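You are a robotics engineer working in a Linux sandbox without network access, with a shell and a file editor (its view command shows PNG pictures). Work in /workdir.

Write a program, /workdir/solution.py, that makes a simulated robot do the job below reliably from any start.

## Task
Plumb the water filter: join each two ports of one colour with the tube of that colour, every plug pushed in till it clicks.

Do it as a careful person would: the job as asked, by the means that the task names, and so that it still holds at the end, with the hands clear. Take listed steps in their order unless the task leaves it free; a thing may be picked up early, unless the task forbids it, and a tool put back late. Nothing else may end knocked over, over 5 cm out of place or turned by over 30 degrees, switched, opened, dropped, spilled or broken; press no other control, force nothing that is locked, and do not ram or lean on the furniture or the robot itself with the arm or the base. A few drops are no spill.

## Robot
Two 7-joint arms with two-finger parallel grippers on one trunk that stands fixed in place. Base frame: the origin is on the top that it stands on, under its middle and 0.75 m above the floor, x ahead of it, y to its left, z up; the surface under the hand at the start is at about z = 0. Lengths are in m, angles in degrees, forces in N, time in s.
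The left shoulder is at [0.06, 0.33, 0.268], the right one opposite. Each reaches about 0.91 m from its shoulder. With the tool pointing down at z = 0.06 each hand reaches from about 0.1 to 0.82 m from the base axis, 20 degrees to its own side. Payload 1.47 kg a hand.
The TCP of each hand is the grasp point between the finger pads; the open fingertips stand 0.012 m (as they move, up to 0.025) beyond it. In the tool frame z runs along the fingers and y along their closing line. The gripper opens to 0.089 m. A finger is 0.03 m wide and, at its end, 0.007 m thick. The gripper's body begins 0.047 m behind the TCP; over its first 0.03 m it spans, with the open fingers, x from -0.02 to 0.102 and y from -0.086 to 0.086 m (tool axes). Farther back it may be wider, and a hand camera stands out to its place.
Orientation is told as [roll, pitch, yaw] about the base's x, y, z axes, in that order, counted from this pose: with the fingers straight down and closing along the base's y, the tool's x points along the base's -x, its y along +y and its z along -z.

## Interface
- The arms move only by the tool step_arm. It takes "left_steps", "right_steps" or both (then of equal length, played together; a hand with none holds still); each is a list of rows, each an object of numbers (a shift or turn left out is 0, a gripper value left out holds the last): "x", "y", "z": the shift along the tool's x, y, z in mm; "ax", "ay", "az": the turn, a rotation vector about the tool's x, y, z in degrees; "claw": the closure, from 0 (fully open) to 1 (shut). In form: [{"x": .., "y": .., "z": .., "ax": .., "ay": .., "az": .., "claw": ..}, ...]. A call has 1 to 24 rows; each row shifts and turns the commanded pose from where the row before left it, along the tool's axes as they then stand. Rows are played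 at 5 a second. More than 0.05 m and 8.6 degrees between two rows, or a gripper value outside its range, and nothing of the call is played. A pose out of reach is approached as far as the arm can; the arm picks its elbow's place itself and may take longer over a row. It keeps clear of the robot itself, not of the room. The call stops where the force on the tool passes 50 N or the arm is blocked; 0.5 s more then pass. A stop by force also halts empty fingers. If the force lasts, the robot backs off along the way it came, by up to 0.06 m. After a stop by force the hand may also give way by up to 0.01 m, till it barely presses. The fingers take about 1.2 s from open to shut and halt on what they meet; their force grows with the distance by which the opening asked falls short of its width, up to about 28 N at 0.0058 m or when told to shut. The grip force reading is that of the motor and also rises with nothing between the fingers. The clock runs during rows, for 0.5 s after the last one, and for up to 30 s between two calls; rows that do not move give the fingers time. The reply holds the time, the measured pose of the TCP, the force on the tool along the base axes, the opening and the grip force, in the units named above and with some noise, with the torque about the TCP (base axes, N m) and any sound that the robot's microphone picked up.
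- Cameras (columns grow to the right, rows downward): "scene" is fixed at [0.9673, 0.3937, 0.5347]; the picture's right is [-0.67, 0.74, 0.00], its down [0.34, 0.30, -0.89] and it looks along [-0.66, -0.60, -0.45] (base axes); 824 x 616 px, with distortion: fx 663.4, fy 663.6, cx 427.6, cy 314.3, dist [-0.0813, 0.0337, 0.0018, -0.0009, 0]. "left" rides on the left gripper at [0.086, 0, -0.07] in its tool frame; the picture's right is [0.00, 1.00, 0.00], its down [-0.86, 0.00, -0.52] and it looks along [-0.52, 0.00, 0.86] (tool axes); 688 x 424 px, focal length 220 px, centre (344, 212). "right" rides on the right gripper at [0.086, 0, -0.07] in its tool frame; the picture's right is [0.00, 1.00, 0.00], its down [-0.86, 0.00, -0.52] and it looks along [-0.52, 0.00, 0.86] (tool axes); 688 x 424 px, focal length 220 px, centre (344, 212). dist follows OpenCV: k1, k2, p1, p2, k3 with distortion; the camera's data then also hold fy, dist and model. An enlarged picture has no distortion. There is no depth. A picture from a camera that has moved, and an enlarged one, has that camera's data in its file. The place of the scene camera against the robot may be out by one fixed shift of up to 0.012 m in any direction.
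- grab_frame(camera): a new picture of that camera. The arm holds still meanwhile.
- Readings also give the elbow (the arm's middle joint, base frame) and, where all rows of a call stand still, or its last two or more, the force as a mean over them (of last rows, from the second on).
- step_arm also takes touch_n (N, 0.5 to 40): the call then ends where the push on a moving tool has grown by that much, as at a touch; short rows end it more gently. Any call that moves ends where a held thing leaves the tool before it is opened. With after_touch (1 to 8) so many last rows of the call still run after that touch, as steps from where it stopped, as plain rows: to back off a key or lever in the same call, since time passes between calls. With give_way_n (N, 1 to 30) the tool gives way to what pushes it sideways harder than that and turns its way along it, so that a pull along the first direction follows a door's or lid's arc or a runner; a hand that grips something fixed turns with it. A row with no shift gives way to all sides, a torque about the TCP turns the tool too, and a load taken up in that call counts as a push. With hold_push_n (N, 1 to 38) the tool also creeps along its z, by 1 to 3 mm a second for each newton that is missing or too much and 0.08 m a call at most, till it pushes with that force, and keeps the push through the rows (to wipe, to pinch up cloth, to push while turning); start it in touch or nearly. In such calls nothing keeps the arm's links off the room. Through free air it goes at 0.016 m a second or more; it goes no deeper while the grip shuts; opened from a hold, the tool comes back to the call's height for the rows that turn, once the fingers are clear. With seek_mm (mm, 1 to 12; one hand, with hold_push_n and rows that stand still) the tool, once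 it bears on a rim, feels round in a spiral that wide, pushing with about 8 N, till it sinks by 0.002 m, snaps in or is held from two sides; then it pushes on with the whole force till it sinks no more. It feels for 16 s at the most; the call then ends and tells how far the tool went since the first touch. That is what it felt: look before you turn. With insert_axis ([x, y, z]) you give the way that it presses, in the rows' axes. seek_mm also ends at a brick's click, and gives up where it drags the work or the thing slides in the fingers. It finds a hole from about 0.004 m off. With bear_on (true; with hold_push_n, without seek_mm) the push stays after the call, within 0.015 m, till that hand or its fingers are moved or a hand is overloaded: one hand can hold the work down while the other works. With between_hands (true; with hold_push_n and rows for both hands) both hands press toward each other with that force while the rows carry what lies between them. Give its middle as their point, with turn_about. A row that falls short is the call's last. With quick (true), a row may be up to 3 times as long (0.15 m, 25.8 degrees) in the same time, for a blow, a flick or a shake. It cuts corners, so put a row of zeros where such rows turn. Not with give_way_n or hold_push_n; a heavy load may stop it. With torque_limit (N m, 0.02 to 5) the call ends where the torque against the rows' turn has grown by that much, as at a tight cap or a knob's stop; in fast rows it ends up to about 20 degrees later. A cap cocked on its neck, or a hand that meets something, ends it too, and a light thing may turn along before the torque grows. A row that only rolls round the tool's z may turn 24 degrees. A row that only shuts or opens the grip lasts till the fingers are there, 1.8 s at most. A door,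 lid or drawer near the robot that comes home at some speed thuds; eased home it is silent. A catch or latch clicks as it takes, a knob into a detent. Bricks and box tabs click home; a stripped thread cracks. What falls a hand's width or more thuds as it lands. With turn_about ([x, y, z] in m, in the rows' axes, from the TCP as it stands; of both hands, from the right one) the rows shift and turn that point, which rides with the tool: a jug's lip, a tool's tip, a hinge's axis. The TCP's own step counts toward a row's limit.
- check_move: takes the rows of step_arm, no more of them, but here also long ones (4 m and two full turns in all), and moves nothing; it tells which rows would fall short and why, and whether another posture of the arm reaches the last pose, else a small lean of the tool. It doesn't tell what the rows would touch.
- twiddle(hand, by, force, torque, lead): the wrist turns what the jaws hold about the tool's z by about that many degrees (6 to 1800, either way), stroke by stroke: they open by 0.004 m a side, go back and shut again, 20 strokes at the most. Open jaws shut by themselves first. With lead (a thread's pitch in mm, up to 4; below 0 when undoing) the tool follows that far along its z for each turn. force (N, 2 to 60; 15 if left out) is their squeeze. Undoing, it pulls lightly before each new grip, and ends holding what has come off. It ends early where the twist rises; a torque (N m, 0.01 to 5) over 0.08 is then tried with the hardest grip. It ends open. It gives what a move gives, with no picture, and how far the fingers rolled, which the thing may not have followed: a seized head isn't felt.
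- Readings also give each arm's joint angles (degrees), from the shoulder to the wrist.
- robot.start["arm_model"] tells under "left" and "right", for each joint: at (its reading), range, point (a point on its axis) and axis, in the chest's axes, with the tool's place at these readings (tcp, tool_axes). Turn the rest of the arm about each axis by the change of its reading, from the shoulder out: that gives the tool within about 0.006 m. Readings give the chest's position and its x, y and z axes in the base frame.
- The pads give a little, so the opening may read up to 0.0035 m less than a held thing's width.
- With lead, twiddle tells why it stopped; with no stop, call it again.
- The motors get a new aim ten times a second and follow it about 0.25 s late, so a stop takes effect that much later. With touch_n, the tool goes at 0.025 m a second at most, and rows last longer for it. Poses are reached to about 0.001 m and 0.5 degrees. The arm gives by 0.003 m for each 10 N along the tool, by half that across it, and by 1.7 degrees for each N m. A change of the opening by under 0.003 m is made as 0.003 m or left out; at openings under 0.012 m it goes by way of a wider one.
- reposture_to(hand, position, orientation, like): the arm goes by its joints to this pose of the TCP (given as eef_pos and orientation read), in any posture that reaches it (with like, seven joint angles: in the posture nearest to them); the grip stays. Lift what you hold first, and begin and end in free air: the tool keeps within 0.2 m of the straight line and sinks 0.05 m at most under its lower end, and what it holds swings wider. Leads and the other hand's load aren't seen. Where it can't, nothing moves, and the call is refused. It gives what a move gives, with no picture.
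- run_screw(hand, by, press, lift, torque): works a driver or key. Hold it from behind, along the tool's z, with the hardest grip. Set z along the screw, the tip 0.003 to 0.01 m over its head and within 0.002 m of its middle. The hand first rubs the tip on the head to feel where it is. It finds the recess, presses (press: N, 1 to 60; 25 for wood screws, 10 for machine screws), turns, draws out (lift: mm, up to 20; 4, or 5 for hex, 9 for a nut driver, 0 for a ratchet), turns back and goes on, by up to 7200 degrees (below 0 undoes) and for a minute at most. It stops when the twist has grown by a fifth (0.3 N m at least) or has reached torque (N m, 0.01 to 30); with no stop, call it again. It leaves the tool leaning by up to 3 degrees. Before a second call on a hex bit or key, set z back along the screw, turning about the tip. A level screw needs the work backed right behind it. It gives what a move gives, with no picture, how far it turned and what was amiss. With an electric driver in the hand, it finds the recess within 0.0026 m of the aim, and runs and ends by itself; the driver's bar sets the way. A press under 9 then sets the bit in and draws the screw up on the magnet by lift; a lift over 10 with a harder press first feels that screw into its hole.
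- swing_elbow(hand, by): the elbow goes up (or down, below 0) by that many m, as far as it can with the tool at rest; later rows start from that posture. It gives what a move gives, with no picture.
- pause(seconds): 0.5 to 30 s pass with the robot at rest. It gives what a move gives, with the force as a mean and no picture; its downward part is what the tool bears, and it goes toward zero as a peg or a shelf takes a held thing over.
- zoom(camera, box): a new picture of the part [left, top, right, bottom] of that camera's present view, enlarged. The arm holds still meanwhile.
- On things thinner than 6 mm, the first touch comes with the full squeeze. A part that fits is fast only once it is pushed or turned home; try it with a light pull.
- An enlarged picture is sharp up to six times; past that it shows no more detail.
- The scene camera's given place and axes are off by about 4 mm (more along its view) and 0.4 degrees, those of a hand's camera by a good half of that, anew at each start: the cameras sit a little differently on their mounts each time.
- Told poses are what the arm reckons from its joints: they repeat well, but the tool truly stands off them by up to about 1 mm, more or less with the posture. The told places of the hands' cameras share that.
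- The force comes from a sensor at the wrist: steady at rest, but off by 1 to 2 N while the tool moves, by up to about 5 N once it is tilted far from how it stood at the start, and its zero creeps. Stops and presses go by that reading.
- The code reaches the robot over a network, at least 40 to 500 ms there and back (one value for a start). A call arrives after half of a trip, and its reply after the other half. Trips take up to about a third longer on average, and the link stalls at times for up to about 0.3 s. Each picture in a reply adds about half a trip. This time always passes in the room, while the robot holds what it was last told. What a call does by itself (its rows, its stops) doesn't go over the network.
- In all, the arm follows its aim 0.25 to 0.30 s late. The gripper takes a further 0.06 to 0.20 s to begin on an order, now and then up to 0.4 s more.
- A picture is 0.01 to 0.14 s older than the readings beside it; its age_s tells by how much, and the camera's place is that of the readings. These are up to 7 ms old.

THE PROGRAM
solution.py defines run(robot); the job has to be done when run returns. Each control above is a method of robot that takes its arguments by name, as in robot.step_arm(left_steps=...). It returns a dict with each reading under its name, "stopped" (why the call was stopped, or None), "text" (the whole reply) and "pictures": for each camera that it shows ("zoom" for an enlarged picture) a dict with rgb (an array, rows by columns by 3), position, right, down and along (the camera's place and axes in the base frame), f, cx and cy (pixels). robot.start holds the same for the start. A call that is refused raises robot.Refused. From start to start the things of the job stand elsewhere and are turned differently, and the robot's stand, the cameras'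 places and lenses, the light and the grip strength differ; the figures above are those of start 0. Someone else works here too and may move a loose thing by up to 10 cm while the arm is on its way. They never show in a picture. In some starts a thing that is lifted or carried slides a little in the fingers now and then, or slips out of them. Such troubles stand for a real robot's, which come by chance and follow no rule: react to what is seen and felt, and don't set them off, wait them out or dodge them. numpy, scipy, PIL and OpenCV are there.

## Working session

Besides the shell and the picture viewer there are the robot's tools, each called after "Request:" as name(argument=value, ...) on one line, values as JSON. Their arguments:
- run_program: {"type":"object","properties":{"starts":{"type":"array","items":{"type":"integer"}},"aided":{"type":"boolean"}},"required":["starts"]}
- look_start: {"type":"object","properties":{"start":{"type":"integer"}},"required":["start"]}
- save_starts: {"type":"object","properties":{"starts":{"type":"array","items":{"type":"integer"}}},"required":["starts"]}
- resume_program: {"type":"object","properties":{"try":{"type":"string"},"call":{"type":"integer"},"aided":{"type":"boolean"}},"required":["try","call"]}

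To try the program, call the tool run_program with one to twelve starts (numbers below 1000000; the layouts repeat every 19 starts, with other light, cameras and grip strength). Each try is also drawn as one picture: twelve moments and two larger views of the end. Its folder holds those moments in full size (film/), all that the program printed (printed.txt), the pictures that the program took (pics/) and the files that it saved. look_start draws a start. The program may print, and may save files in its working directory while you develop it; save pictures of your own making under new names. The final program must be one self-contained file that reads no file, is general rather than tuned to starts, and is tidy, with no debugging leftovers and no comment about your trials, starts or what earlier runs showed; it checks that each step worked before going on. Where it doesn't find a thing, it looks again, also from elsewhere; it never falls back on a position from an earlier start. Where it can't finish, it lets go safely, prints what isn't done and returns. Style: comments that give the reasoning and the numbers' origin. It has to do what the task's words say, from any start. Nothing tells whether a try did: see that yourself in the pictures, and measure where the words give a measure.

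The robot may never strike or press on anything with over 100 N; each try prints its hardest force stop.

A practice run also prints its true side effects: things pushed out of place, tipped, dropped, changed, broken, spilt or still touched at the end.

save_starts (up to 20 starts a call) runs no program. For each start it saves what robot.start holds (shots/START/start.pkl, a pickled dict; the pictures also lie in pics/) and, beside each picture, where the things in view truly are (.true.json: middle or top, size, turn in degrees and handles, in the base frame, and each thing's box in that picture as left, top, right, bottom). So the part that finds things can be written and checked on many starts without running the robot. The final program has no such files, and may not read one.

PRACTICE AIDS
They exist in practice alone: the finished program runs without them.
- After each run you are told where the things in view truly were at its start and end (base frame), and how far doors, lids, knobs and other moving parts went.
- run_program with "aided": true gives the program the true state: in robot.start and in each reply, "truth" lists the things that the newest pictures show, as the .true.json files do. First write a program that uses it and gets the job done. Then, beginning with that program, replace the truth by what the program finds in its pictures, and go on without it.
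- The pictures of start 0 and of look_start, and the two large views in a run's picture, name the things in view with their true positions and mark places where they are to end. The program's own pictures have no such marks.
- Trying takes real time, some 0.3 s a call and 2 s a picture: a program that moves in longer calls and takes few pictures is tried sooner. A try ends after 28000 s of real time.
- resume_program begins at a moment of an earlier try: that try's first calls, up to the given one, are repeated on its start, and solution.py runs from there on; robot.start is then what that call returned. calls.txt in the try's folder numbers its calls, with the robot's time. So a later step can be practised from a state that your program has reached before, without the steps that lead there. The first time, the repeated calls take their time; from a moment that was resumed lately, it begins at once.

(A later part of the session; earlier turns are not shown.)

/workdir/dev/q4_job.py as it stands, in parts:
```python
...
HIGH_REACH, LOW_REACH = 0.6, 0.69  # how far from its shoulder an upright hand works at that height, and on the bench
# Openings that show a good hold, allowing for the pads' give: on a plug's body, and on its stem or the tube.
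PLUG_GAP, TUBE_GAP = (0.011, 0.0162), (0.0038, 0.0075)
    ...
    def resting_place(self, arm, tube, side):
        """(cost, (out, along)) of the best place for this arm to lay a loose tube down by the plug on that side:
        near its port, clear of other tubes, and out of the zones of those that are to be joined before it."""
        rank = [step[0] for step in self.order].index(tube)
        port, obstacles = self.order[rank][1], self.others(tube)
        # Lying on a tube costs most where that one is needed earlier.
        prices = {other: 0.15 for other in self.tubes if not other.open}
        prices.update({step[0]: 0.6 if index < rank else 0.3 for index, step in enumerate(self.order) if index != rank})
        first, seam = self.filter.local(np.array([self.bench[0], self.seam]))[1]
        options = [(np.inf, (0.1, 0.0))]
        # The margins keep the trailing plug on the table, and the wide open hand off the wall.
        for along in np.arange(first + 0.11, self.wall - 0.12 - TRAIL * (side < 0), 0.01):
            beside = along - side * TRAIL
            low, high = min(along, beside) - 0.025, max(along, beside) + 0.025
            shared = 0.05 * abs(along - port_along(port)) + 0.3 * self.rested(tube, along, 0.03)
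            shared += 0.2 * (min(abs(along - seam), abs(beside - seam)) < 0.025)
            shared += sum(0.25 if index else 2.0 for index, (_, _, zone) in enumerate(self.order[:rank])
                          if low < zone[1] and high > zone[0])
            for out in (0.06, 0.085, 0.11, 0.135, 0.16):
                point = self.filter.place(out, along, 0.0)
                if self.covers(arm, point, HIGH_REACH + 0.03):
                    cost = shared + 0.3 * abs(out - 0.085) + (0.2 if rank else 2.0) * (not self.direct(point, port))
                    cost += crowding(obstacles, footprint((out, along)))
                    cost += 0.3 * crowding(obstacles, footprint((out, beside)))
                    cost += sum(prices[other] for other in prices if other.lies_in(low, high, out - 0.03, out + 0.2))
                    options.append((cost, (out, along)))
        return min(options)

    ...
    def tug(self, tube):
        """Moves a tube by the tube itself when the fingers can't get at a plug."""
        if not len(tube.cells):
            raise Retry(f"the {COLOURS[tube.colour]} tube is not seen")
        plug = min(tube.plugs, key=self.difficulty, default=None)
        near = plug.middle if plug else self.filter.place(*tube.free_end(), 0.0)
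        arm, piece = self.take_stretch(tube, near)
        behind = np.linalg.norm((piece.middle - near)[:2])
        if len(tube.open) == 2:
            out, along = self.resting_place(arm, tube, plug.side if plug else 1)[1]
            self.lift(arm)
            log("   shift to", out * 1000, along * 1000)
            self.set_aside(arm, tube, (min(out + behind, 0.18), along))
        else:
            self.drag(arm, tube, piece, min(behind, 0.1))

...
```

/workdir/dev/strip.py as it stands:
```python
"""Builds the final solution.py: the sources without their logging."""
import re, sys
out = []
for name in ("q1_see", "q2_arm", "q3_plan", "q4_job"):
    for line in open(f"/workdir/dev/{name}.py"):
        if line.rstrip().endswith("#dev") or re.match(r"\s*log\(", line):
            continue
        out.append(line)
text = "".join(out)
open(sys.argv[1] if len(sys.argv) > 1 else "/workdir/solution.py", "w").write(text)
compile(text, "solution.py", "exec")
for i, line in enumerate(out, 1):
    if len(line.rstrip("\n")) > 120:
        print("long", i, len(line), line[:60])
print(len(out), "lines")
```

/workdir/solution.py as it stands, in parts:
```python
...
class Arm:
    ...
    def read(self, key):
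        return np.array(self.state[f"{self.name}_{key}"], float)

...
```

```bash
cd /workdir; python3 - <<'E'
p='dev/q4_job.py'; s=open(p).read()
s=s.replace("""            for out in (0.06, 0.085, 0.11, 0.135, 0.16):
""","""            for out in (0.06, 0.085, 0.11, FAR_OUT):
""")
s=s.replace("(min(out + behind, 0.18), along))","(min(out + behind, FAR_OUT + 0.025), along))")
s=s.replace("""# Openings that show a good hold""","""FAR_OUT = 0.135  # the bench may end 0.26 m before the filter; laid no farther out, a tube keeps its weight on it
# Openings that show a good hold""")
open(p,'w').write(s)
E
python3 dev/strip.py; python3 dev/lint.py solution.py; wc -l solution.py; sed -n 140,520p solution.py
```

```text
1617 lines
unused ['__init__', 'run']
unused local obstacles {'self'}
unused local stem_pose {'self'}
unused local close_looks {'self'}
unused local reach_down {'self'}
attr? seen values 493
1617 solution.py
    red, green, blue = pixels.T
    brown = pixels[(red > 30) & (red > 1.1 * green) & (green > 1.15 * blue)]
    return WOOD / np.median(brown / brown.sum(1, keepdims=True), 0) if len(brown) > 200 else np.ones(3, np.float32)


class View:
    """A picture, its camera, and one soft label (0 to 1) a pixel for each paint and for white."""

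    def __init__(self, picture, fix=np.zeros(6), balance=None):
        self.picture = picture
        self.rgb = np.asarray(picture["rgb"])
        self.told = np.array([picture["right"], picture["down"], picture["along"]], float).T
        self.focal = np.array([picture["f"], picture.get("fy", picture["f"])], float)
        self.centre = np.array([picture["cx"], picture["cy"]], float) - 0.5  # indices name the pixels' middles
        self.dist = np.array(picture["dist"], float) if "dist" in picture else None
        self.balance = wood_balance(self.rgb) if balance is None else balance
        self.correct(fix)
        self.labels = self.classify()

    def correct(self, fix):
        """Applies the camera's error on its mount: a shift and a rotation vector, in its own axes."""
        self.origin = np.array(self.picture["position"], float) + self.told @ fix[:3]
        self.axes = self.told @ Rotation.from_rotvec(fix[3:]).as_matrix()

    def classify(self):
        rgb = cv2.GaussianBlur(self.rgb.astype(np.float32), (0, 0), 0.8) * self.balance
        sat = saturation(rgb)
        hue = (cv2.cvtColor(rgb / 255, cv2.COLOR_RGB2HSV)[..., 0] + 35) % 360 - 35  # red in one piece, about 0
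        # The cameras compress their highlights, which turns a strong colour by a degree for each 30 grey levels.
        hue -= ramp(sat, 0.45, 0.65) * (rgb.max(-1) - 140) / 30
        # Brightness is judged against the median over 30 mm, which is twice the width of a plug.
        window = min(2 * int(0.015 * self.focal[0] / self.origin[2]) + 3, 255)

        def contrast(channel):
            return channel / (cv2.medianBlur(np.clip(channel, 0, 255).astype(np.uint8), window) + 8.0)

        # The wood's grain keeps its tint within about 3.5; a paint lies beyond that, or is much brighter.
        tint, light = (hue - WOOD_HUE) * sat, contrast(rgb.max(-1))
        not_wood = np.maximum(ramp(tint, -3.3, -5.5) + ramp(tint, 3.5, 6),
                              ramp(light, 1.3, 1.55) * ramp(np.abs(tint), 1, 2))
        # The shade between two plugs takes on their hue, but it is dull (0.3) where their own dark faces are not (0.6).
        not_wood *= 1 - ramp(light, 0.75, 0.55) * ramp(sat, 0.48, 0.38)
        vivid = ramp(sat, 0.22, 0.34) * ramp(rgb.max(-1), 10, 20) * not_wood
        outside = np.array([np.abs(wrap(hue - (low + high) / 2)) - (high - low) / 2 for low, high in HUES.values()])
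        paints = vivid * ramp(outside, 2, -2)
        # A face that glints is pale and off in hue. It counts as paint where that paint lies on both sides of it.
        bar = np.ones((1, window // 3 | 1), np.uint8)
        glints = np.array([cv2.morphologyEx(paint, cv2.MORPH_CLOSE, bar) - paint for paint in paints])
        glints *= not_wood * ramp(sat, 0.58, 0.48) * ramp(sat, 0.08, 0.14) * ramp(outside, 30, 20)
        white = ramp(contrast(rgb.min(-1)), 1.1, 1.4) * ramp(sat, 0.4, 0.28)
        return np.stack([*(paints * (1 - glints.max(0) + glints) + glints), white]).astype(np.float32)

    def project(self, points):
        local = (np.asarray(points) - self.origin) @ self.axes
        xy = local[..., :2] / np.maximum(local[..., 2:], 1e-3)
        if self.dist is not None:
            k1, k2, p1, p2, _ = self.dist
            xy = np.clip(xy, -1.2, 1.2)  # far outside the picture the polynomial would fold back into it
            x, y = xy[..., 0], xy[..., 1]
            r2 = x * x + y * y
            gain = 1 + k1 * r2 + k2 * r2 * r2
            xy = np.stack([x * gain + 2 * p1 * x * y + p2 * (r2 + 2 * x * x),
                           y * gain + 2 * p2 * x * y + p1 * (r2 + 2 * y * y)], -1)
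        return xy * self.focal + self.centre

    def on_plane(self, pixels, point, normal):
        """Where the pixels' lines of sight meet a plane. For the hands' cameras, which have no distortion."""
        xy = (np.asarray(pixels, float) - self.centre) / self.focal
        rays = np.concatenate([xy, np.ones_like(xy[..., :1])], -1) @ self.axes.T
        return self.origin + rays * (((point - self.origin) @ normal) / (rays @ normal))[..., None]

    def sample(self, points, image=None):
        """Colours at a 2-D array of 3-D points; black outside the picture."""
        pixels = self.project(points).astype(np.float32)
        image = self.rgb.astype(np.float32) if image is None else image
        return cv2.remap(image, pixels[..., 0], pixels[..., 1], cv2.INTER_LINEAR)


class Plan:
    """The views' mean labels, laid out on a level plane. The `raised` colours are taken at a joined tube's height."""

    def __init__(self, views, height, low, high, cell=0.001, raised=()):
        self.low, self.cell = np.array(low[:2]), cell
        x, y = np.meshgrid(np.arange(low[0], high[0], cell), np.arange(low[1], high[1], cell), indexing="ij")
        self.points = np.stack([x, y, np.full_like(x, height)], -1)
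        self.layers = 0
        for view in views:
            pixels = [view.project(self.points + UP * lift).astype(np.float32) for lift in (0, ARC_Z - height)]
            self.layers += np.stack([cv2.remap(layer, pixels[index in raised], None, cv2.INTER_LINEAR)
                                     for index, layer in enumerate(view.labels)]) / len(views)

    def at(self, layer, points):
        cells = np.rint((points[..., :2] - self.low) / self.cell).astype(int)
        cells = np.clip(cells, 0, np.array(layer.shape) - 1)
        return layer[cells[..., 0], cells[..., 1]]

    def mean(self, layer, middles, angles, offsets):
        """A layer's mean over a pattern of offsets, for the pattern laid at each middle and at each angle."""
        offsets = offsets[:, :1, None] * heading(angles) + offsets[:, 1:, None] * heading(angles + 90)
        return sum(self.at(layer, middles[:, None] + offset) for offset in offsets) / len(offsets)

    def around(self, layer, plug, offsets):
        return float(self.mean(layer, plug.middle[None], np.array([plug.angle]), offsets)[0, 0])

    @cached_property
    def solid(self):
        """Each colour's cells, without the fringes (under 4 mm wide) that pictures have along edges, and without
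        lone specks smaller than a plug's body (14 x 28 mm), such as the grain of the wood gives in deep shadow."""
        masks = []
        for layer in self.layers[:WHITE]:
            mask = cv2.morphologyEx((layer > 0.4).astype(np.uint8), cv2.MORPH_OPEN, disc(4))
            groups = cv2.connectedComponents(cv2.dilate(mask, disc(15)))[1]
            masks.append(mask * (np.bincount(groups.ravel(), mask.ravel()) > 380)[groups])
        return np.array(masks)


# ---------------------------------------------------------------------------------------------------------------------
# Finding plugs and tubes


def find_plugs(plan, colour):
    """Up to four likely plugs. A plug in plain view scores near 1, a bend or crossing of tubes about 0.6."""
    paint, white = plan.layers[colour], plan.layers[WHITE]
    thick = cv2.GaussianBlur(paint, (0, 0), 0.004 / plan.cell)
    middles = plan.points[::2, ::2][thick[::2, ::2] > 0.5]
    if not len(middles):
        return []
    paint, white = (cv2.GaussianBlur(layer, (0, 0), 1.0) for layer in (paint, white))
    angles = np.arange(-180, 180, 5.0)

    def mean(layer, offsets):
        return plan.mean(layer, middles, angles, offsets)

    # The patterns follow the plug's sizes: paint on the body and behind it, none beside it, white before it.
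    body = mean(paint, spots((-12, -6, 0, 6, 12), (-5, 0, 5)))
    beside = mean(paint, np.r_[spots((-10, 0, 10), (-11, 11)), spots((-19, 25), (-6.5, 6.5))])
    tube = mean(paint, spots((19, 26, 33), (0,)))
    stem = mean(white, spots((-19, -22, -25), (0,))) - mean(white, np.r_[spots((-22,), (-7, 7)), spots((-35,), (0,))])
    score = 0.55 * body - 0.2 * beside + 0.15 * tube + 0.3 * np.maximum(stem, 0)
    stems = middles[:, None] - heading(angles) * (BODY + STEM) / 2
    plugs = []
    while len(plugs) < 4 and score.max() > 0.5:
        index, turn = np.unravel_index(score.argmax(), score.shape)
        plug = Plug(colour, middles[index], angles[turn], score=float(score.max()))
        plugs.append(plug)
        # The next one may share neither its stem nor its body.
        score[np.linalg.norm(stems - stems[index, turn], axis=-1) < 0.009] = 0
        offset = middles - plug.middle
        score[(np.abs(offset @ plug.back) < 0.024) & (np.abs(offset @ heading(plug.angle + 90)) < 0.006)] = 0
    return plugs


def clutter(plan, plug):
    """The share of the ground under the two open fingers (30 x 7 mm each) that tubes and plugs take up."""
    offsets = spots(range(-10, 21, 3), (-19, -16.5, -14, -11.5, 11.5, 14, 16.5, 19))
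    return plan.around(plan.solid.max(0), plug, offsets)


def stem_clutter(plan, plug):
    """The same for fingers that take the plug by its stem; other stems count too."""
    offsets = spots(range(-49, -18, 3), (-14, -11, -8, 8, 11, 14))
    return plan.around(plan.solid.max(0) + plan.layers[WHITE], plug, offsets)


def find_stretch(plan, colour, near, avoid=()):
    """A straight piece of the tube with room for the fingers, as close to `near` as may be; or None."""
    paint = plan.layers[colour]
    middles = plan.points[::2, ::2][paint[::2, ::2] > 0.7]
    if not len(middles):
        return None
    angles = np.arange(-90, 90, 7.5)
    line = plan.mean(paint, middles, angles, spots((-12, -6, 0, 6, 12), (-1.5, 1.5)))
    beside = plan.mean(plan.solid.max(0), middles, angles, spots(range(-16, 17, 4), (-15, -11, -7, 7, 11, 15)))
    score = line - 5 * beside - 2 * np.linalg.norm((middles - near)[:, :2], axis=1)[:, None]
    for point in avoid:
        score[np.linalg.norm((middles - point)[:, :2], axis=1) < 0.015] -= 0.15
    index, turn = np.unravel_index(score.argmax(), score.shape)
    return Plug(colour, middles[index], angles[turn], score=float(score.max()))


def crossings(masks, where):
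    """Pairs of colours (upper, lower): the upper one fills a gap between two pieces of the lower.
    A tube and its shade, crossing at a slant, cut a gap of up to 23 mm."""
    pairs = set()
    for lower, mask in enumerate(masks):
        count, pieces = cv2.connectedComponents(mask)
        gaps = where & (sum(cv2.dilate((pieces == i).astype(np.uint8), disc(23)) for i in range(1, count)) > 1)
        pairs |= {(upper, lower) for upper in range(WHITE) if upper != lower and masks[upper][gaps].sum() > 25}
    return pairs


def coverage(view, plug, part, pixels, soft):
    """How far (0 to 1) the pixels lie within the outline of one of the PARTS, with an edge `soft` pixels wide."""
    start, end, radius = part
    side = heading(plug.angle + 90)
    ring = radius * heading(np.arange(0.0, 360, 22.5))[:, :2] @ np.array([side, np.cross(plug.back, side)])
    corners = view.project(np.concatenate([plug.middle + plug.back * station + ring for station in (start, end)]))
    hull = corners[cv2.convexHull(corners.astype(np.float32), returnPoints=False)[:, 0]]
    edges = np.roll(hull, -1, 0) - hull
    normals = edges[:, ::-1] * [1, -1] / np.linalg.norm(edges, axis=1, keepdims=True)
    return ramp(((hull * normals).sum(1) - pixels @ normals.T).min(1), -soft, soft)


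def fit_plug(views, guess, unit):
    """The plug's pose to about half a mm: its outline is fitted to the labels of two close views, coarse to fine.
    Pixels of other paints, or with the filter behind them, tell nothing and are left out."""
    def build(p):
        return Plug(guess.colour, guess.middle + p[:3] / 1000, guess.angle + p[3], guess.pitch + p[4])

    def residuals(p, samples):
        plug = build(p)
        lowest = min(plug.tip[2] - STEM_R, plug.middle[2] - BODY / 2 * abs(plug.back[2]) - BODY_R + 0.001)
        errors = [[plug.pitch / 15, min(lowest, 0) / 0.0003]]  # it lies about level, and not inside the bench
        for view, pixels, soft, paint, white, weight in samples:
            stem, *rest = (coverage(view, plug, part, pixels, soft) for part in PARTS)
            painted = np.max(rest, 0)
            errors += [(painted - paint) * weight, (stem * (1 - painted) - white) * weight]
        return np.concatenate(errors)

    def sample(view, plug, blur):
        scale = view.focal[0] / ((plug.middle - view.origin) @ view.axes[:, 2])
        reach = np.arange(-0.045, 0.045, blur) * scale
        pixels = (view.project(plug.middle) + np.stack(np.meshgrid(reach, reach), -1)).reshape(-1, 2)
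        near = np.max([coverage(view, plug, part, pixels, 4 * blur * scale) for part in PARTS[:3]], 0) > 0
        pixels = pixels[near & (pixels > 0).all(1) & (pixels < np.array(view.rgb.shape[1::-1]) - 1).all(1)]
        pixels = np.rint(pixels[~unit.fills(view, pixels)])
        column, row = pixels.astype(int).T
        known = 1 - np.clip(view.labels[:WHITE].sum(0) - view.labels[plug.colour], 0, 1)
        paint, white, known = (cv2.GaussianBlur(layer, (0, 0), blur * scale * 0.7)[row, column]
                               for layer in (view.labels[plug.colour], view.labels[WHITE], known))
        return view, pixels, 1.3 * blur * scale, paint, white, known * blur / 0.001

    p = np.zeros(5)  # the shift in mm, then the turn and the pitch
    for blur in (0.002, 0.001, 0.0005):
        p = least_squares(residuals, p, args=([sample(view, build(p), blur) for view in views],),
                          x_scale=[1, 1, 1, 3, 3], ftol=1e-3, xtol=1e-3, max_nfev=25).x
    return build(p)


def find_tip(view, plug):
    """Shift of the stem's tip, across the line of sight, from where `plug` has it; and how well it matched (to 1).
    The pattern is a band 1.6 mm wide inside the tip's outline less one outside it."""
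    scale = view.focal[0] / ((plug.tip - view.origin) @ view.axes[:, 2])
    half, search = int(0.008 * scale), int(0.009 * scale)
    centre = np.rint(view.project(plug.tip)).astype(int)
    steps = np.arange(-half, half + 1)
    pixels = (centre + np.stack(np.meshgrid(steps, steps), -1)).reshape(-1, 2)
    band = coverage(view, plug, PARTS[0], pixels, 0.0016 * scale)
    front = (pixels - centre) @ (view.project(plug.tip) - view.project(plug.middle)) > 0
    inside, outside = (band > 0.5) & (band < 1) & front, (band < 0.5) & (band > 0) & front
    kernel = (inside / inside.sum() - outside / outside.sum()).reshape(len(steps), -1).astype(np.float32)
    white = cv2.morphologyEx(view.labels[WHITE], cv2.MORPH_OPEN, disc(int(0.002 * scale) | 1))
    patch = cv2.getRectSubPix(white, (2 * (half + search) + 1,) * 2, tuple(map(float, centre)))
    _, match, _, corner = cv2.minMaxLoc(cv2.matchTemplate(patch, kernel, cv2.TM_CCORR))
    return view.axes[:, :2] @ (np.array(corner) - search) / scale, match


# ---------------------------------------------------------------------------------------------------------------------
# Finding the ports


def match_filter(views, colours=None):
    """The filter to a few mm, or None: a row of twelve spots of paint at the ports' height with none between them,
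    searched over the part of the bench where the arms could work at it."""
    plans = [Plan([view], PORT_Z, (0.0, -0.8), (0.7, 0.8), 0.002) for view in views]
    layers = np.max([plan.layers[:WHITE] for plan in plans], 0)
    layers = np.array([cv2.GaussianBlur(layer, (0, 0), 3) for layer in layers])
    anything = layers.sum(0)
    middles = plans[0].points[75:250:2, 225:575:2]  # x from 0.15 to 0.5, y within 0.35
    best = 0.0, None
    for angle in np.arange(-30, 30.1, 1.0):
        row = Filter(0, 0, angle)
        score = sum(plans[0].at(anything if colours is None else layers[colours[i]], middles + row.port(i))
                    - 0.5 * plans[0].at(anything, middles + row.port(i + 0.5)) for i in range(PORTS)) / PORTS
        if score.max() > best[0]:
            best = score.max(), Filter(*middles[np.unravel_index(score.argmax(), score.shape)][:2], angle)
    return best[1] if best[0] > 0.3 else None


def disc_colours(view, unit):
    """For each port, each paint's share of a ring between its hole and its disc's rim."""
    ring = 0.011 * heading(np.arange(0.0, 360, 30))[:, :2] @ np.array([unit.along, UP])
    points = unit.port(np.arange(PORTS))[:, None] + ring
    return np.array([view.sample(points, layer).mean(1) for layer in view.labels[:WHITE]]).T


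def read_colours(views, unit):
    """The colour of each port, such that every colour has two."""
    votes = sum(disc_colours(view, unit) for view in views)
    _, slots = linear_sum_assignment(-np.repeat(votes, 2, axis=1))
    return slots // 2


def disc_centre(view, guess, along):
    """Pixel of the centre of the disc that lies within 20 mm of `guess` on the face, else None.
    It is found from the rim, since a plug or a finger may hide the middle."""
    cell, half = 0.0005, 90
    steps = np.arange(-half, half + 1) * cell
    patch = view.sample(guess + steps[None, :, None] * along + steps[:, None, None] * UP)
    # The face is lit by the wood before it and looks brown; it is made white again.
    whiteness = patch.min(-1)
    low, high = np.quantile(whiteness, (0.6, 0.9))
    face = patch[(whiteness >= low) & (whiteness <= high)].mean(0) + 1
    patch *= face.max() / face
    # Roughly: a ring of paint just inside the rim, and of white just outside it.
    radius = DISC_R / cell
    r = np.hypot(*np.mgrid[-44:45, -44:45])
    inside, outside = (r > radius - 9) & (r < radius - 2), (r > radius + 2) & (r < radius + 9)
    kernel = (inside / inside.sum() - outside / outside.sum()).astype(np.float32)
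    response = cv2.matchTemplate(cv2.GaussianBlur(saturation(patch), (0, 0), 1.0), kernel, cv2.TM_CCORR)
    _, contrast, _, corner = cv2.minMaxLoc(response)
    if contrast < 0.15:
        return None
    # Finely: the edge along 72 spokes, and a circle through those that cross from paint to white.
    centre = np.array(corner) + 44.0
    spokes = heading(np.arange(0.0, 360, 5))[:, :2]
    radii = radius + np.arange(-8, 8.01, 0.25)
    grid = (centre + spokes[:, None] * radii[:, None]).astype(np.float32)
    colours = cv2.remap(patch, grid[..., 0], grid[..., 1], cv2.INTER_LINEAR)
    inner, outer = colours[:, :10].mean(1), colours[:, -10:].mean(1)
    clear = (saturation(inner) - saturation(outer) > 0.6 * contrast) & (outer.min(-1) > 1.5 * inner.min(-1) + 8)
    if clear.sum() < 30:
        return None
    step = outer - inner
    share = np.einsum("srk,sk->sr", colours - inner[:, None], step) / ((step ** 2).sum(-1)[:, None] + 1e-6)
    edge = radii[0] + 0.25 * (np.clip(1 - share, 0, 1).sum(1) - 0.5)
    terms = np.c_[spokes, np.ones(len(spokes))][clear]
    fit = least_squares(lambda p: terms @ p - edge[clear], [0, 0, radius], loss="cauchy", f_scale=0.4)
    # A centre is only as good as its spokes: enough of them, not all on one side, and of the right length.
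    good = np.abs(fit.fun) < 1.0
    if good.sum() < 30 or np.linalg.norm(spokes[clear][good].mean(0)) > 0.55 or abs(fit.x[2] - radius) > 3:
        return None
    shift = (centre + fit.x[:2] - half) * cell
    return view.project(guess + shift[0] * along + shift[1] * UP)


def see_ports(view, unit, colours):
    """{port: pixel} of the discs that this view shows in their own colours and within 70 degrees of face-on."""
    seen = {}
    shares = disc_colours(view, unit)
    for port in range(PORTS):
        ray = view.origin - unit.port(port)
        if shares[port, colours[port]] > 0.25 and ray @ unit.out > 0.35 * np.linalg.norm(ray):
            pixel = disc_centre(view, unit.port(port), unit.along)
            if pixel is not None:
                seen[port] = pixel
    return seen


def disc_errors(view, unit, seen):
    """How far, in mm across the line of sight, each seen disc is from where `unit` has it."""
    places = unit.port(list(seen))
    depth = (places - view.origin) @ view.axes[:, 2]
    return ((view.project(places) - list(seen.values())) / view.focal * depth[:, None]).ravel() * 1000


def plug_in_port(view, unit, port, colour):
    """Whether a plug's rear shows in its colour where it stands when home. Were the port empty, these lines of
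    sight would end on the white face under the disc. Of each row the best counts, for the body's faces glint."""
    offsets = spots((18, 22, 26, 30), (-4, 0, 4)).reshape(4, 3, 2) @ np.array([unit.out, unit.along])
    return view.sample(unit.port(port) + offsets, view.labels[colour]).max(1).mean() > 0.25


def stem_shows(view, unit, port):
    """Until the latch takes, 5 mm of white stem show between body and disc. Seen from above, that spot has about
    0.4 of the disc's saturation; over a plug that is home it stays above 0.8."""
    offsets = spots(range(-6, 9), range(-5, 6)).reshape(15, 11, 2) @ np.array([unit.out, unit.along])
    patch = view.sample(unit.port(port) + offsets + UP * STEM_R) * view.balance
    sat = saturation(cv2.GaussianBlur(patch, (0, 0), 0.8))
    return sat[5:12, 3:8].min() < 0.62 * np.median(sat[1:5])


# ---------------------------------------------------------------------------------------------------------------------
# The arms

FULL_GAP = 0.0889
ROWS_A_CALL, ROW_STEP, ROW_TURN = 24, 0.048, 8.0  # just within step_arm's limits of 0.05 m and 8.6 degrees


class Blocked(Exception):
    """A move ended short of its goal."""
```

```bash
cd /workdir; sleep 2; sed -n 505,715p solution.py; grep -n -i -E 'log\(|#dev|start [0-9]|trial|earlier run|debug|open\(|print\(' solution.py
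```

```text
    0.4 of the disc's saturation; over a plug that is home it stays above 0.8."""
    offsets = spots(range(-6, 9), range(-5, 6)).reshape(15, 11, 2) @ np.array([unit.out, unit.along])
    patch = view.sample(unit.port(port) + offsets + UP * STEM_R) * view.balance
    sat = saturation(cv2.GaussianBlur(patch, (0, 0), 0.8))
    return sat[5:12, 3:8].min() < 0.62 * np.median(sat[1:5])


# ---------------------------------------------------------------------------------------------------------------------
# The arms

FULL_GAP = 0.0889
ROWS_A_CALL, ROW_STEP, ROW_TURN = 24, 0.048, 8.0  # just within step_arm's limits of 0.05 m and 8.6 degrees


class Blocked(Exception):
    """A move ended short of its goal."""


def tool_axes(angle, lean):
    """Fingers down, the camera's side towards `angle`, the wrist leaning that way by `lean`."""
    return Rotation.from_euler("yz", [lean, angle], degrees=True).as_matrix() @ np.diag([1.0, -1.0, -1.0])


class Arm:
    """One arm. A pose is (position, angle, lean). The angle isn't wrapped: it follows the wrist's last joint, so
    that the hand always turns back the way it came and never runs into that joint's stop."""

    def __init__(self, rig, name):
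        self.rig, self.robot, self.state, self.name = rig, rig.robot, rig.state, name
        self.side = 1 if name == "left" else -1
        model = self.state["arm_model"][name]
        self.shoulder = np.array(model["point"][0], float) + self.state["chest position"]
        self.fix, self.balance = np.zeros(6), None  # its camera's error on the mount, and its white balance
        self.angle = self.bearing(self.position) + np.sign(model["axis"][6][2]) * self.read("joint angles")[6]
        self.adopt_measured_pose()

    def read(self, key):
        return np.array(self.state[f"{self.name}_{key}"], float)

    @property
    def position(self):
        return self.read("eef_pos")

    @property
    def axes(self):
        turn = Rotation.from_euler("xyz", self.read("orientation"), degrees=True)
        return turn.as_matrix() @ np.diag([-1.0, 1.0, -1.0])

    @property
    def gap(self):
        return float(self.read("finger_gap"))

    @property
    def force(self):
        return self.read("mean force" if f"{self.name}_mean force" in self.state else "ft_force")

    def bearing(self, point):
        return angle_of(point - self.shoulder)

    def adopt_measured_pose(self):
        """After a stop, the robot counts its next rows from where the tool stands."""
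        self.aim, self.aim_axes = self.position, self.axes
        self.angle += wrap(angle_of(self.aim_axes[:, 0]) - self.angle)
        self.lean = float(np.degrees(np.arcsin(-self.aim_axes[2, 0])))

    def rows(self, path, step=ROW_STEP, turn=ROW_TURN):
        """Rows that take the commanded pose through a list of poses."""
        rows, last, point, axes = [], np.r_[self.aim, self.angle, self.lean], self.aim, self.aim_axes
        for waypoint in path:
            goal = np.hstack(waypoint)
            count = np.ceil(max(np.linalg.norm((goal - last)[:3]) / step, np.linalg.norm((goal - last)[3:]) / turn))
            for pose in np.linspace(last, goal, max(int(count), 1) + 1)[1:]:
                shift = axes.T @ (pose[:3] - point) * 1000
                spin = Rotation.from_matrix(axes.T @ tool_axes(*pose[3:])).as_rotvec(degrees=True)
                rows.append(dict(zip(("x", "y", "z", "ax", "ay", "az"), map(float, [*shift, *spin]))))
                point, axes = pose[:3], tool_axes(*pose[3:])
            last = goal
        return rows

    def plan(self, path, step=ROW_STEP):
        """The same for rows that are about to be played: the commanded pose moves on to the path's end."""
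        rows = self.rows(path, step)
        self.aim, self.angle, self.lean = path[-1]
        self.aim_axes = tool_axes(self.angle, self.lean)
        return rows

    def reaches(self, *path):
        reply = self.robot.check_move(**{f"{self.name}_steps": self.rows(path, 0.2, 45.0)})
        return "short" not in reply["text"]

    def shifted(self, shift):
        return self.aim + shift, self.angle, self.lean

    def move(self, *path, step=ROW_STEP, within=0.006):
        self.rig.move({self: path}, step, within)

    def glide(self, position, angle, lean, step=0.03):
        """A straight move that starts and ends softly, so that a hanging tube hardly swings."""
        start, goal = np.r_[self.aim, self.angle, self.lean], np.r_[position, angle, lean]
        count = int(np.pi / 2 * max(np.linalg.norm((goal - start)[:3]) / step, abs(goal[3] - start[3]) / 6)) + 2
        poses = start + (goal - start) * (1 - np.cos(np.linspace(0, np.pi, count + 1)[1:, None])) / 2
        self.move(*[(pose[:3], pose[3], pose[4]) for pose in poses])

    def feel(self, shift, force, step=0.004, creep=0.0):
        """A guarded straight move; True if it ended at a touch. A stop comes 0.25 s late, so the last `creep` m,
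        where something hard is due, go at 7.5 mm/s: 2 mm of overrun, or 7 N."""
        near, goal = self.shifted(shift * (1 - creep / np.linalg.norm(shift))), self.shifted(shift)
        return not self.rig.play({self: self.plan([near], step) + self.plan([goal], 0.0015)}, touch_n=force)

    def lean_on(self, shift):
        """A small step while in contact; gives the force on the tool once it stands still."""
        if not self.rig.play({self: self.plan([self.shifted(shift)]) + [{}, {}]}) and not self.rig.false_alarm():
            raise Blocked(self.state["stopped"])
        return self.force

    def relax(self):
        """Takes the strain out of an arm that presses, so that it doesn't jump when it lets go."""
        if np.linalg.norm(self.force) > 4:
            self.lean_on(self.position - self.aim)

    def grip(self, gap):
        """A stop halts the fingers half way, so then the order is given once more."""
        for _ in range(2):
            if self.rig.play({self: [{"claw": float(1 - gap / FULL_GAP)}]}):
                break

    def set_upright(self):
        """Over many moves the elbow wanders sideways, where it would meet the wall. It stands out farthest with the
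        hand before the shoulder, so there it is raised again once the third joint is 15 degrees (0.05 m) off."""
        if abs(self.position[1] - self.shoulder[1]) < 0.16 and abs(self.read("joint angles")[2]) > 15:
            self.rig.call("swing_elbow", hand=self.name, by=0.1)
            self.rig.adopt_measured_poses()

    def look(self, box=None):
        reply = self.robot.zoom(camera=self.name, box=list(box)) if box else self.robot.grab_frame(camera=self.name)
        return View(next(iter(reply["pictures"].values())), self.fix, self.balance)


class Rig:
    """Both arms and their latest readings."""

    def __init__(self, robot):
        self.robot, self.state = robot, dict(robot.start)
        self.arms = [Arm(self, name) for name in ("left", "right")]

    def call(self, control, **arguments):
        reply = getattr(self.robot, control)(**arguments)
        self.state.clear()
        self.state.update(reply)

    def adopt_measured_poses(self):
        for arm in self.arms:
            arm.adopt_measured_pose()

    def play(self, rows, **options):
        """Plays each arm's rows, in as many calls as that takes; False if a call was stopped."""
        count = max(map(len, rows.values()))
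        for first in range(0, count, ROWS_A_CALL):
            last = min(first + ROWS_A_CALL, count)
            steps = {f"{arm.name}_steps": (own + [{}] * count)[first:last] for arm, own in rows.items()}
            self.call("step_arm", **steps, **options)
            if self.state["stopped"]:
                self.adopt_measured_poses()
                return False
        return True

    def false_alarm(self):
        """Whether the last stop was for a thing that left open fingers, which had only been touching it."""
        return any(f"({arm.name} hand): the held thing left" in self.state["stopped"] and arm.gap > 0.018
                   for arm in self.arms)

    def move(self, paths, step=ROW_STEP, within=0.006):
        """Moves through free air. Rows are relative, so a tenth of a degree in the reckoned axes grows into mm over
        a long way: each move is therefore reckoned from the measured end of the last, and repeated if it is off.
        Poses are reached to 1 mm; an arm that is 6 mm off is still on its way, held up or at the end of its reach."""
        for _ in range(3):
            if not self.play({arm: arm.plan(path, step) + [{}] for arm, path in paths.items()}):
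                if self.false_alarm():
                    continue
                raise Blocked(self.state["stopped"])
            short = [arm for arm in paths if np.linalg.norm(arm.position - arm.aim) > 0.006]
            if short:
                if any(np.linalg.norm(arm.force) > 6 for arm in short):  # the sensor alone is off by up to 5 N
                    raise Blocked("something is in the way")
                self.play({arm: [{}, {}] for arm in short})
            for arm in paths:
                if np.linalg.norm(arm.position - arm.aim) > 0.006:
                    arm.adopt_measured_pose()
                arm.aim = arm.position
            paths = {arm: path[-1:] for arm, path in paths.items()
                     if np.linalg.norm(arm.position - path[-1][0]) > within}
            if not paths:
                return
        if any(np.linalg.norm(arm.position - path[-1][0]) > 0.006 for arm, path in paths.items()):
            raise Blocked("the pose is out of reach")


# ---------------------------------------------------------------------------------------------------------------------
# The order of work
#
# Joined tubes hang in arcs before the ports and cross each other, and the fingers can't reach down between them.
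# So loose tubes are cleared from under an arc before it is made, and while a tube's first plug goes in, its second
# is set down where no arc lies over it.

TRAIL = 0.072  # a tube is a springy U: lifted by one plug, it sets the other down this far to the side
# (out, aside of the first plug's port) at which the second plug stays put; from elsewhere the tube springs back.
LANDINGS = ((0.05, 0.1), (0.056, 0.115), (0.042, 0.085), (0.068, 0.13), (0.03, 0.056), (0.078, 0.145), (0.085, 0.162))
NOWHERE = np.array([[9.0, 9.0]])  # keeps a set of obstacles from being empty


def arc(port, mate):
725:def footprint(spot, skew=0.0):
748:        points = np.r_[footprint((out, along), splay(way * aside)), [[max(out, 0.06) + 0.03, along]]]
1038:                plug.roofed = crowding(arcs, footprint(self.filter.flat(plug.middle), plug.angle - self.filter.angle))
1140:                    cost += crowding(obstacles, footprint((out, along)))
1141:                    cost += 0.3 * crowding(obstacles, footprint((out, beside)))
1436:                    self.lay_down(arm, min(spots, key=lambda spot: crowding(obstacles, footprint(spot))))
1595:            print(f"Setback at {self.state['clock']:.0f} s: {trouble}")
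1607:            print("Not done: the hands are not clear.")
1611:            print(f"Not done: port {port + 1} from the robot's right{colour} has no plug that is surely home.")
1613:            print(f"All {PORTS} plugs are in.")
```

```bash
cd /workdir; cp solution.py dev/final_030.py; mkdir -p dev/v30; cp dev/q[1-4]_*.py dev/v30/; md5sum solution.py
```

```text
7b45a6f3742dd34186825c429ed6161f  solution.py
```

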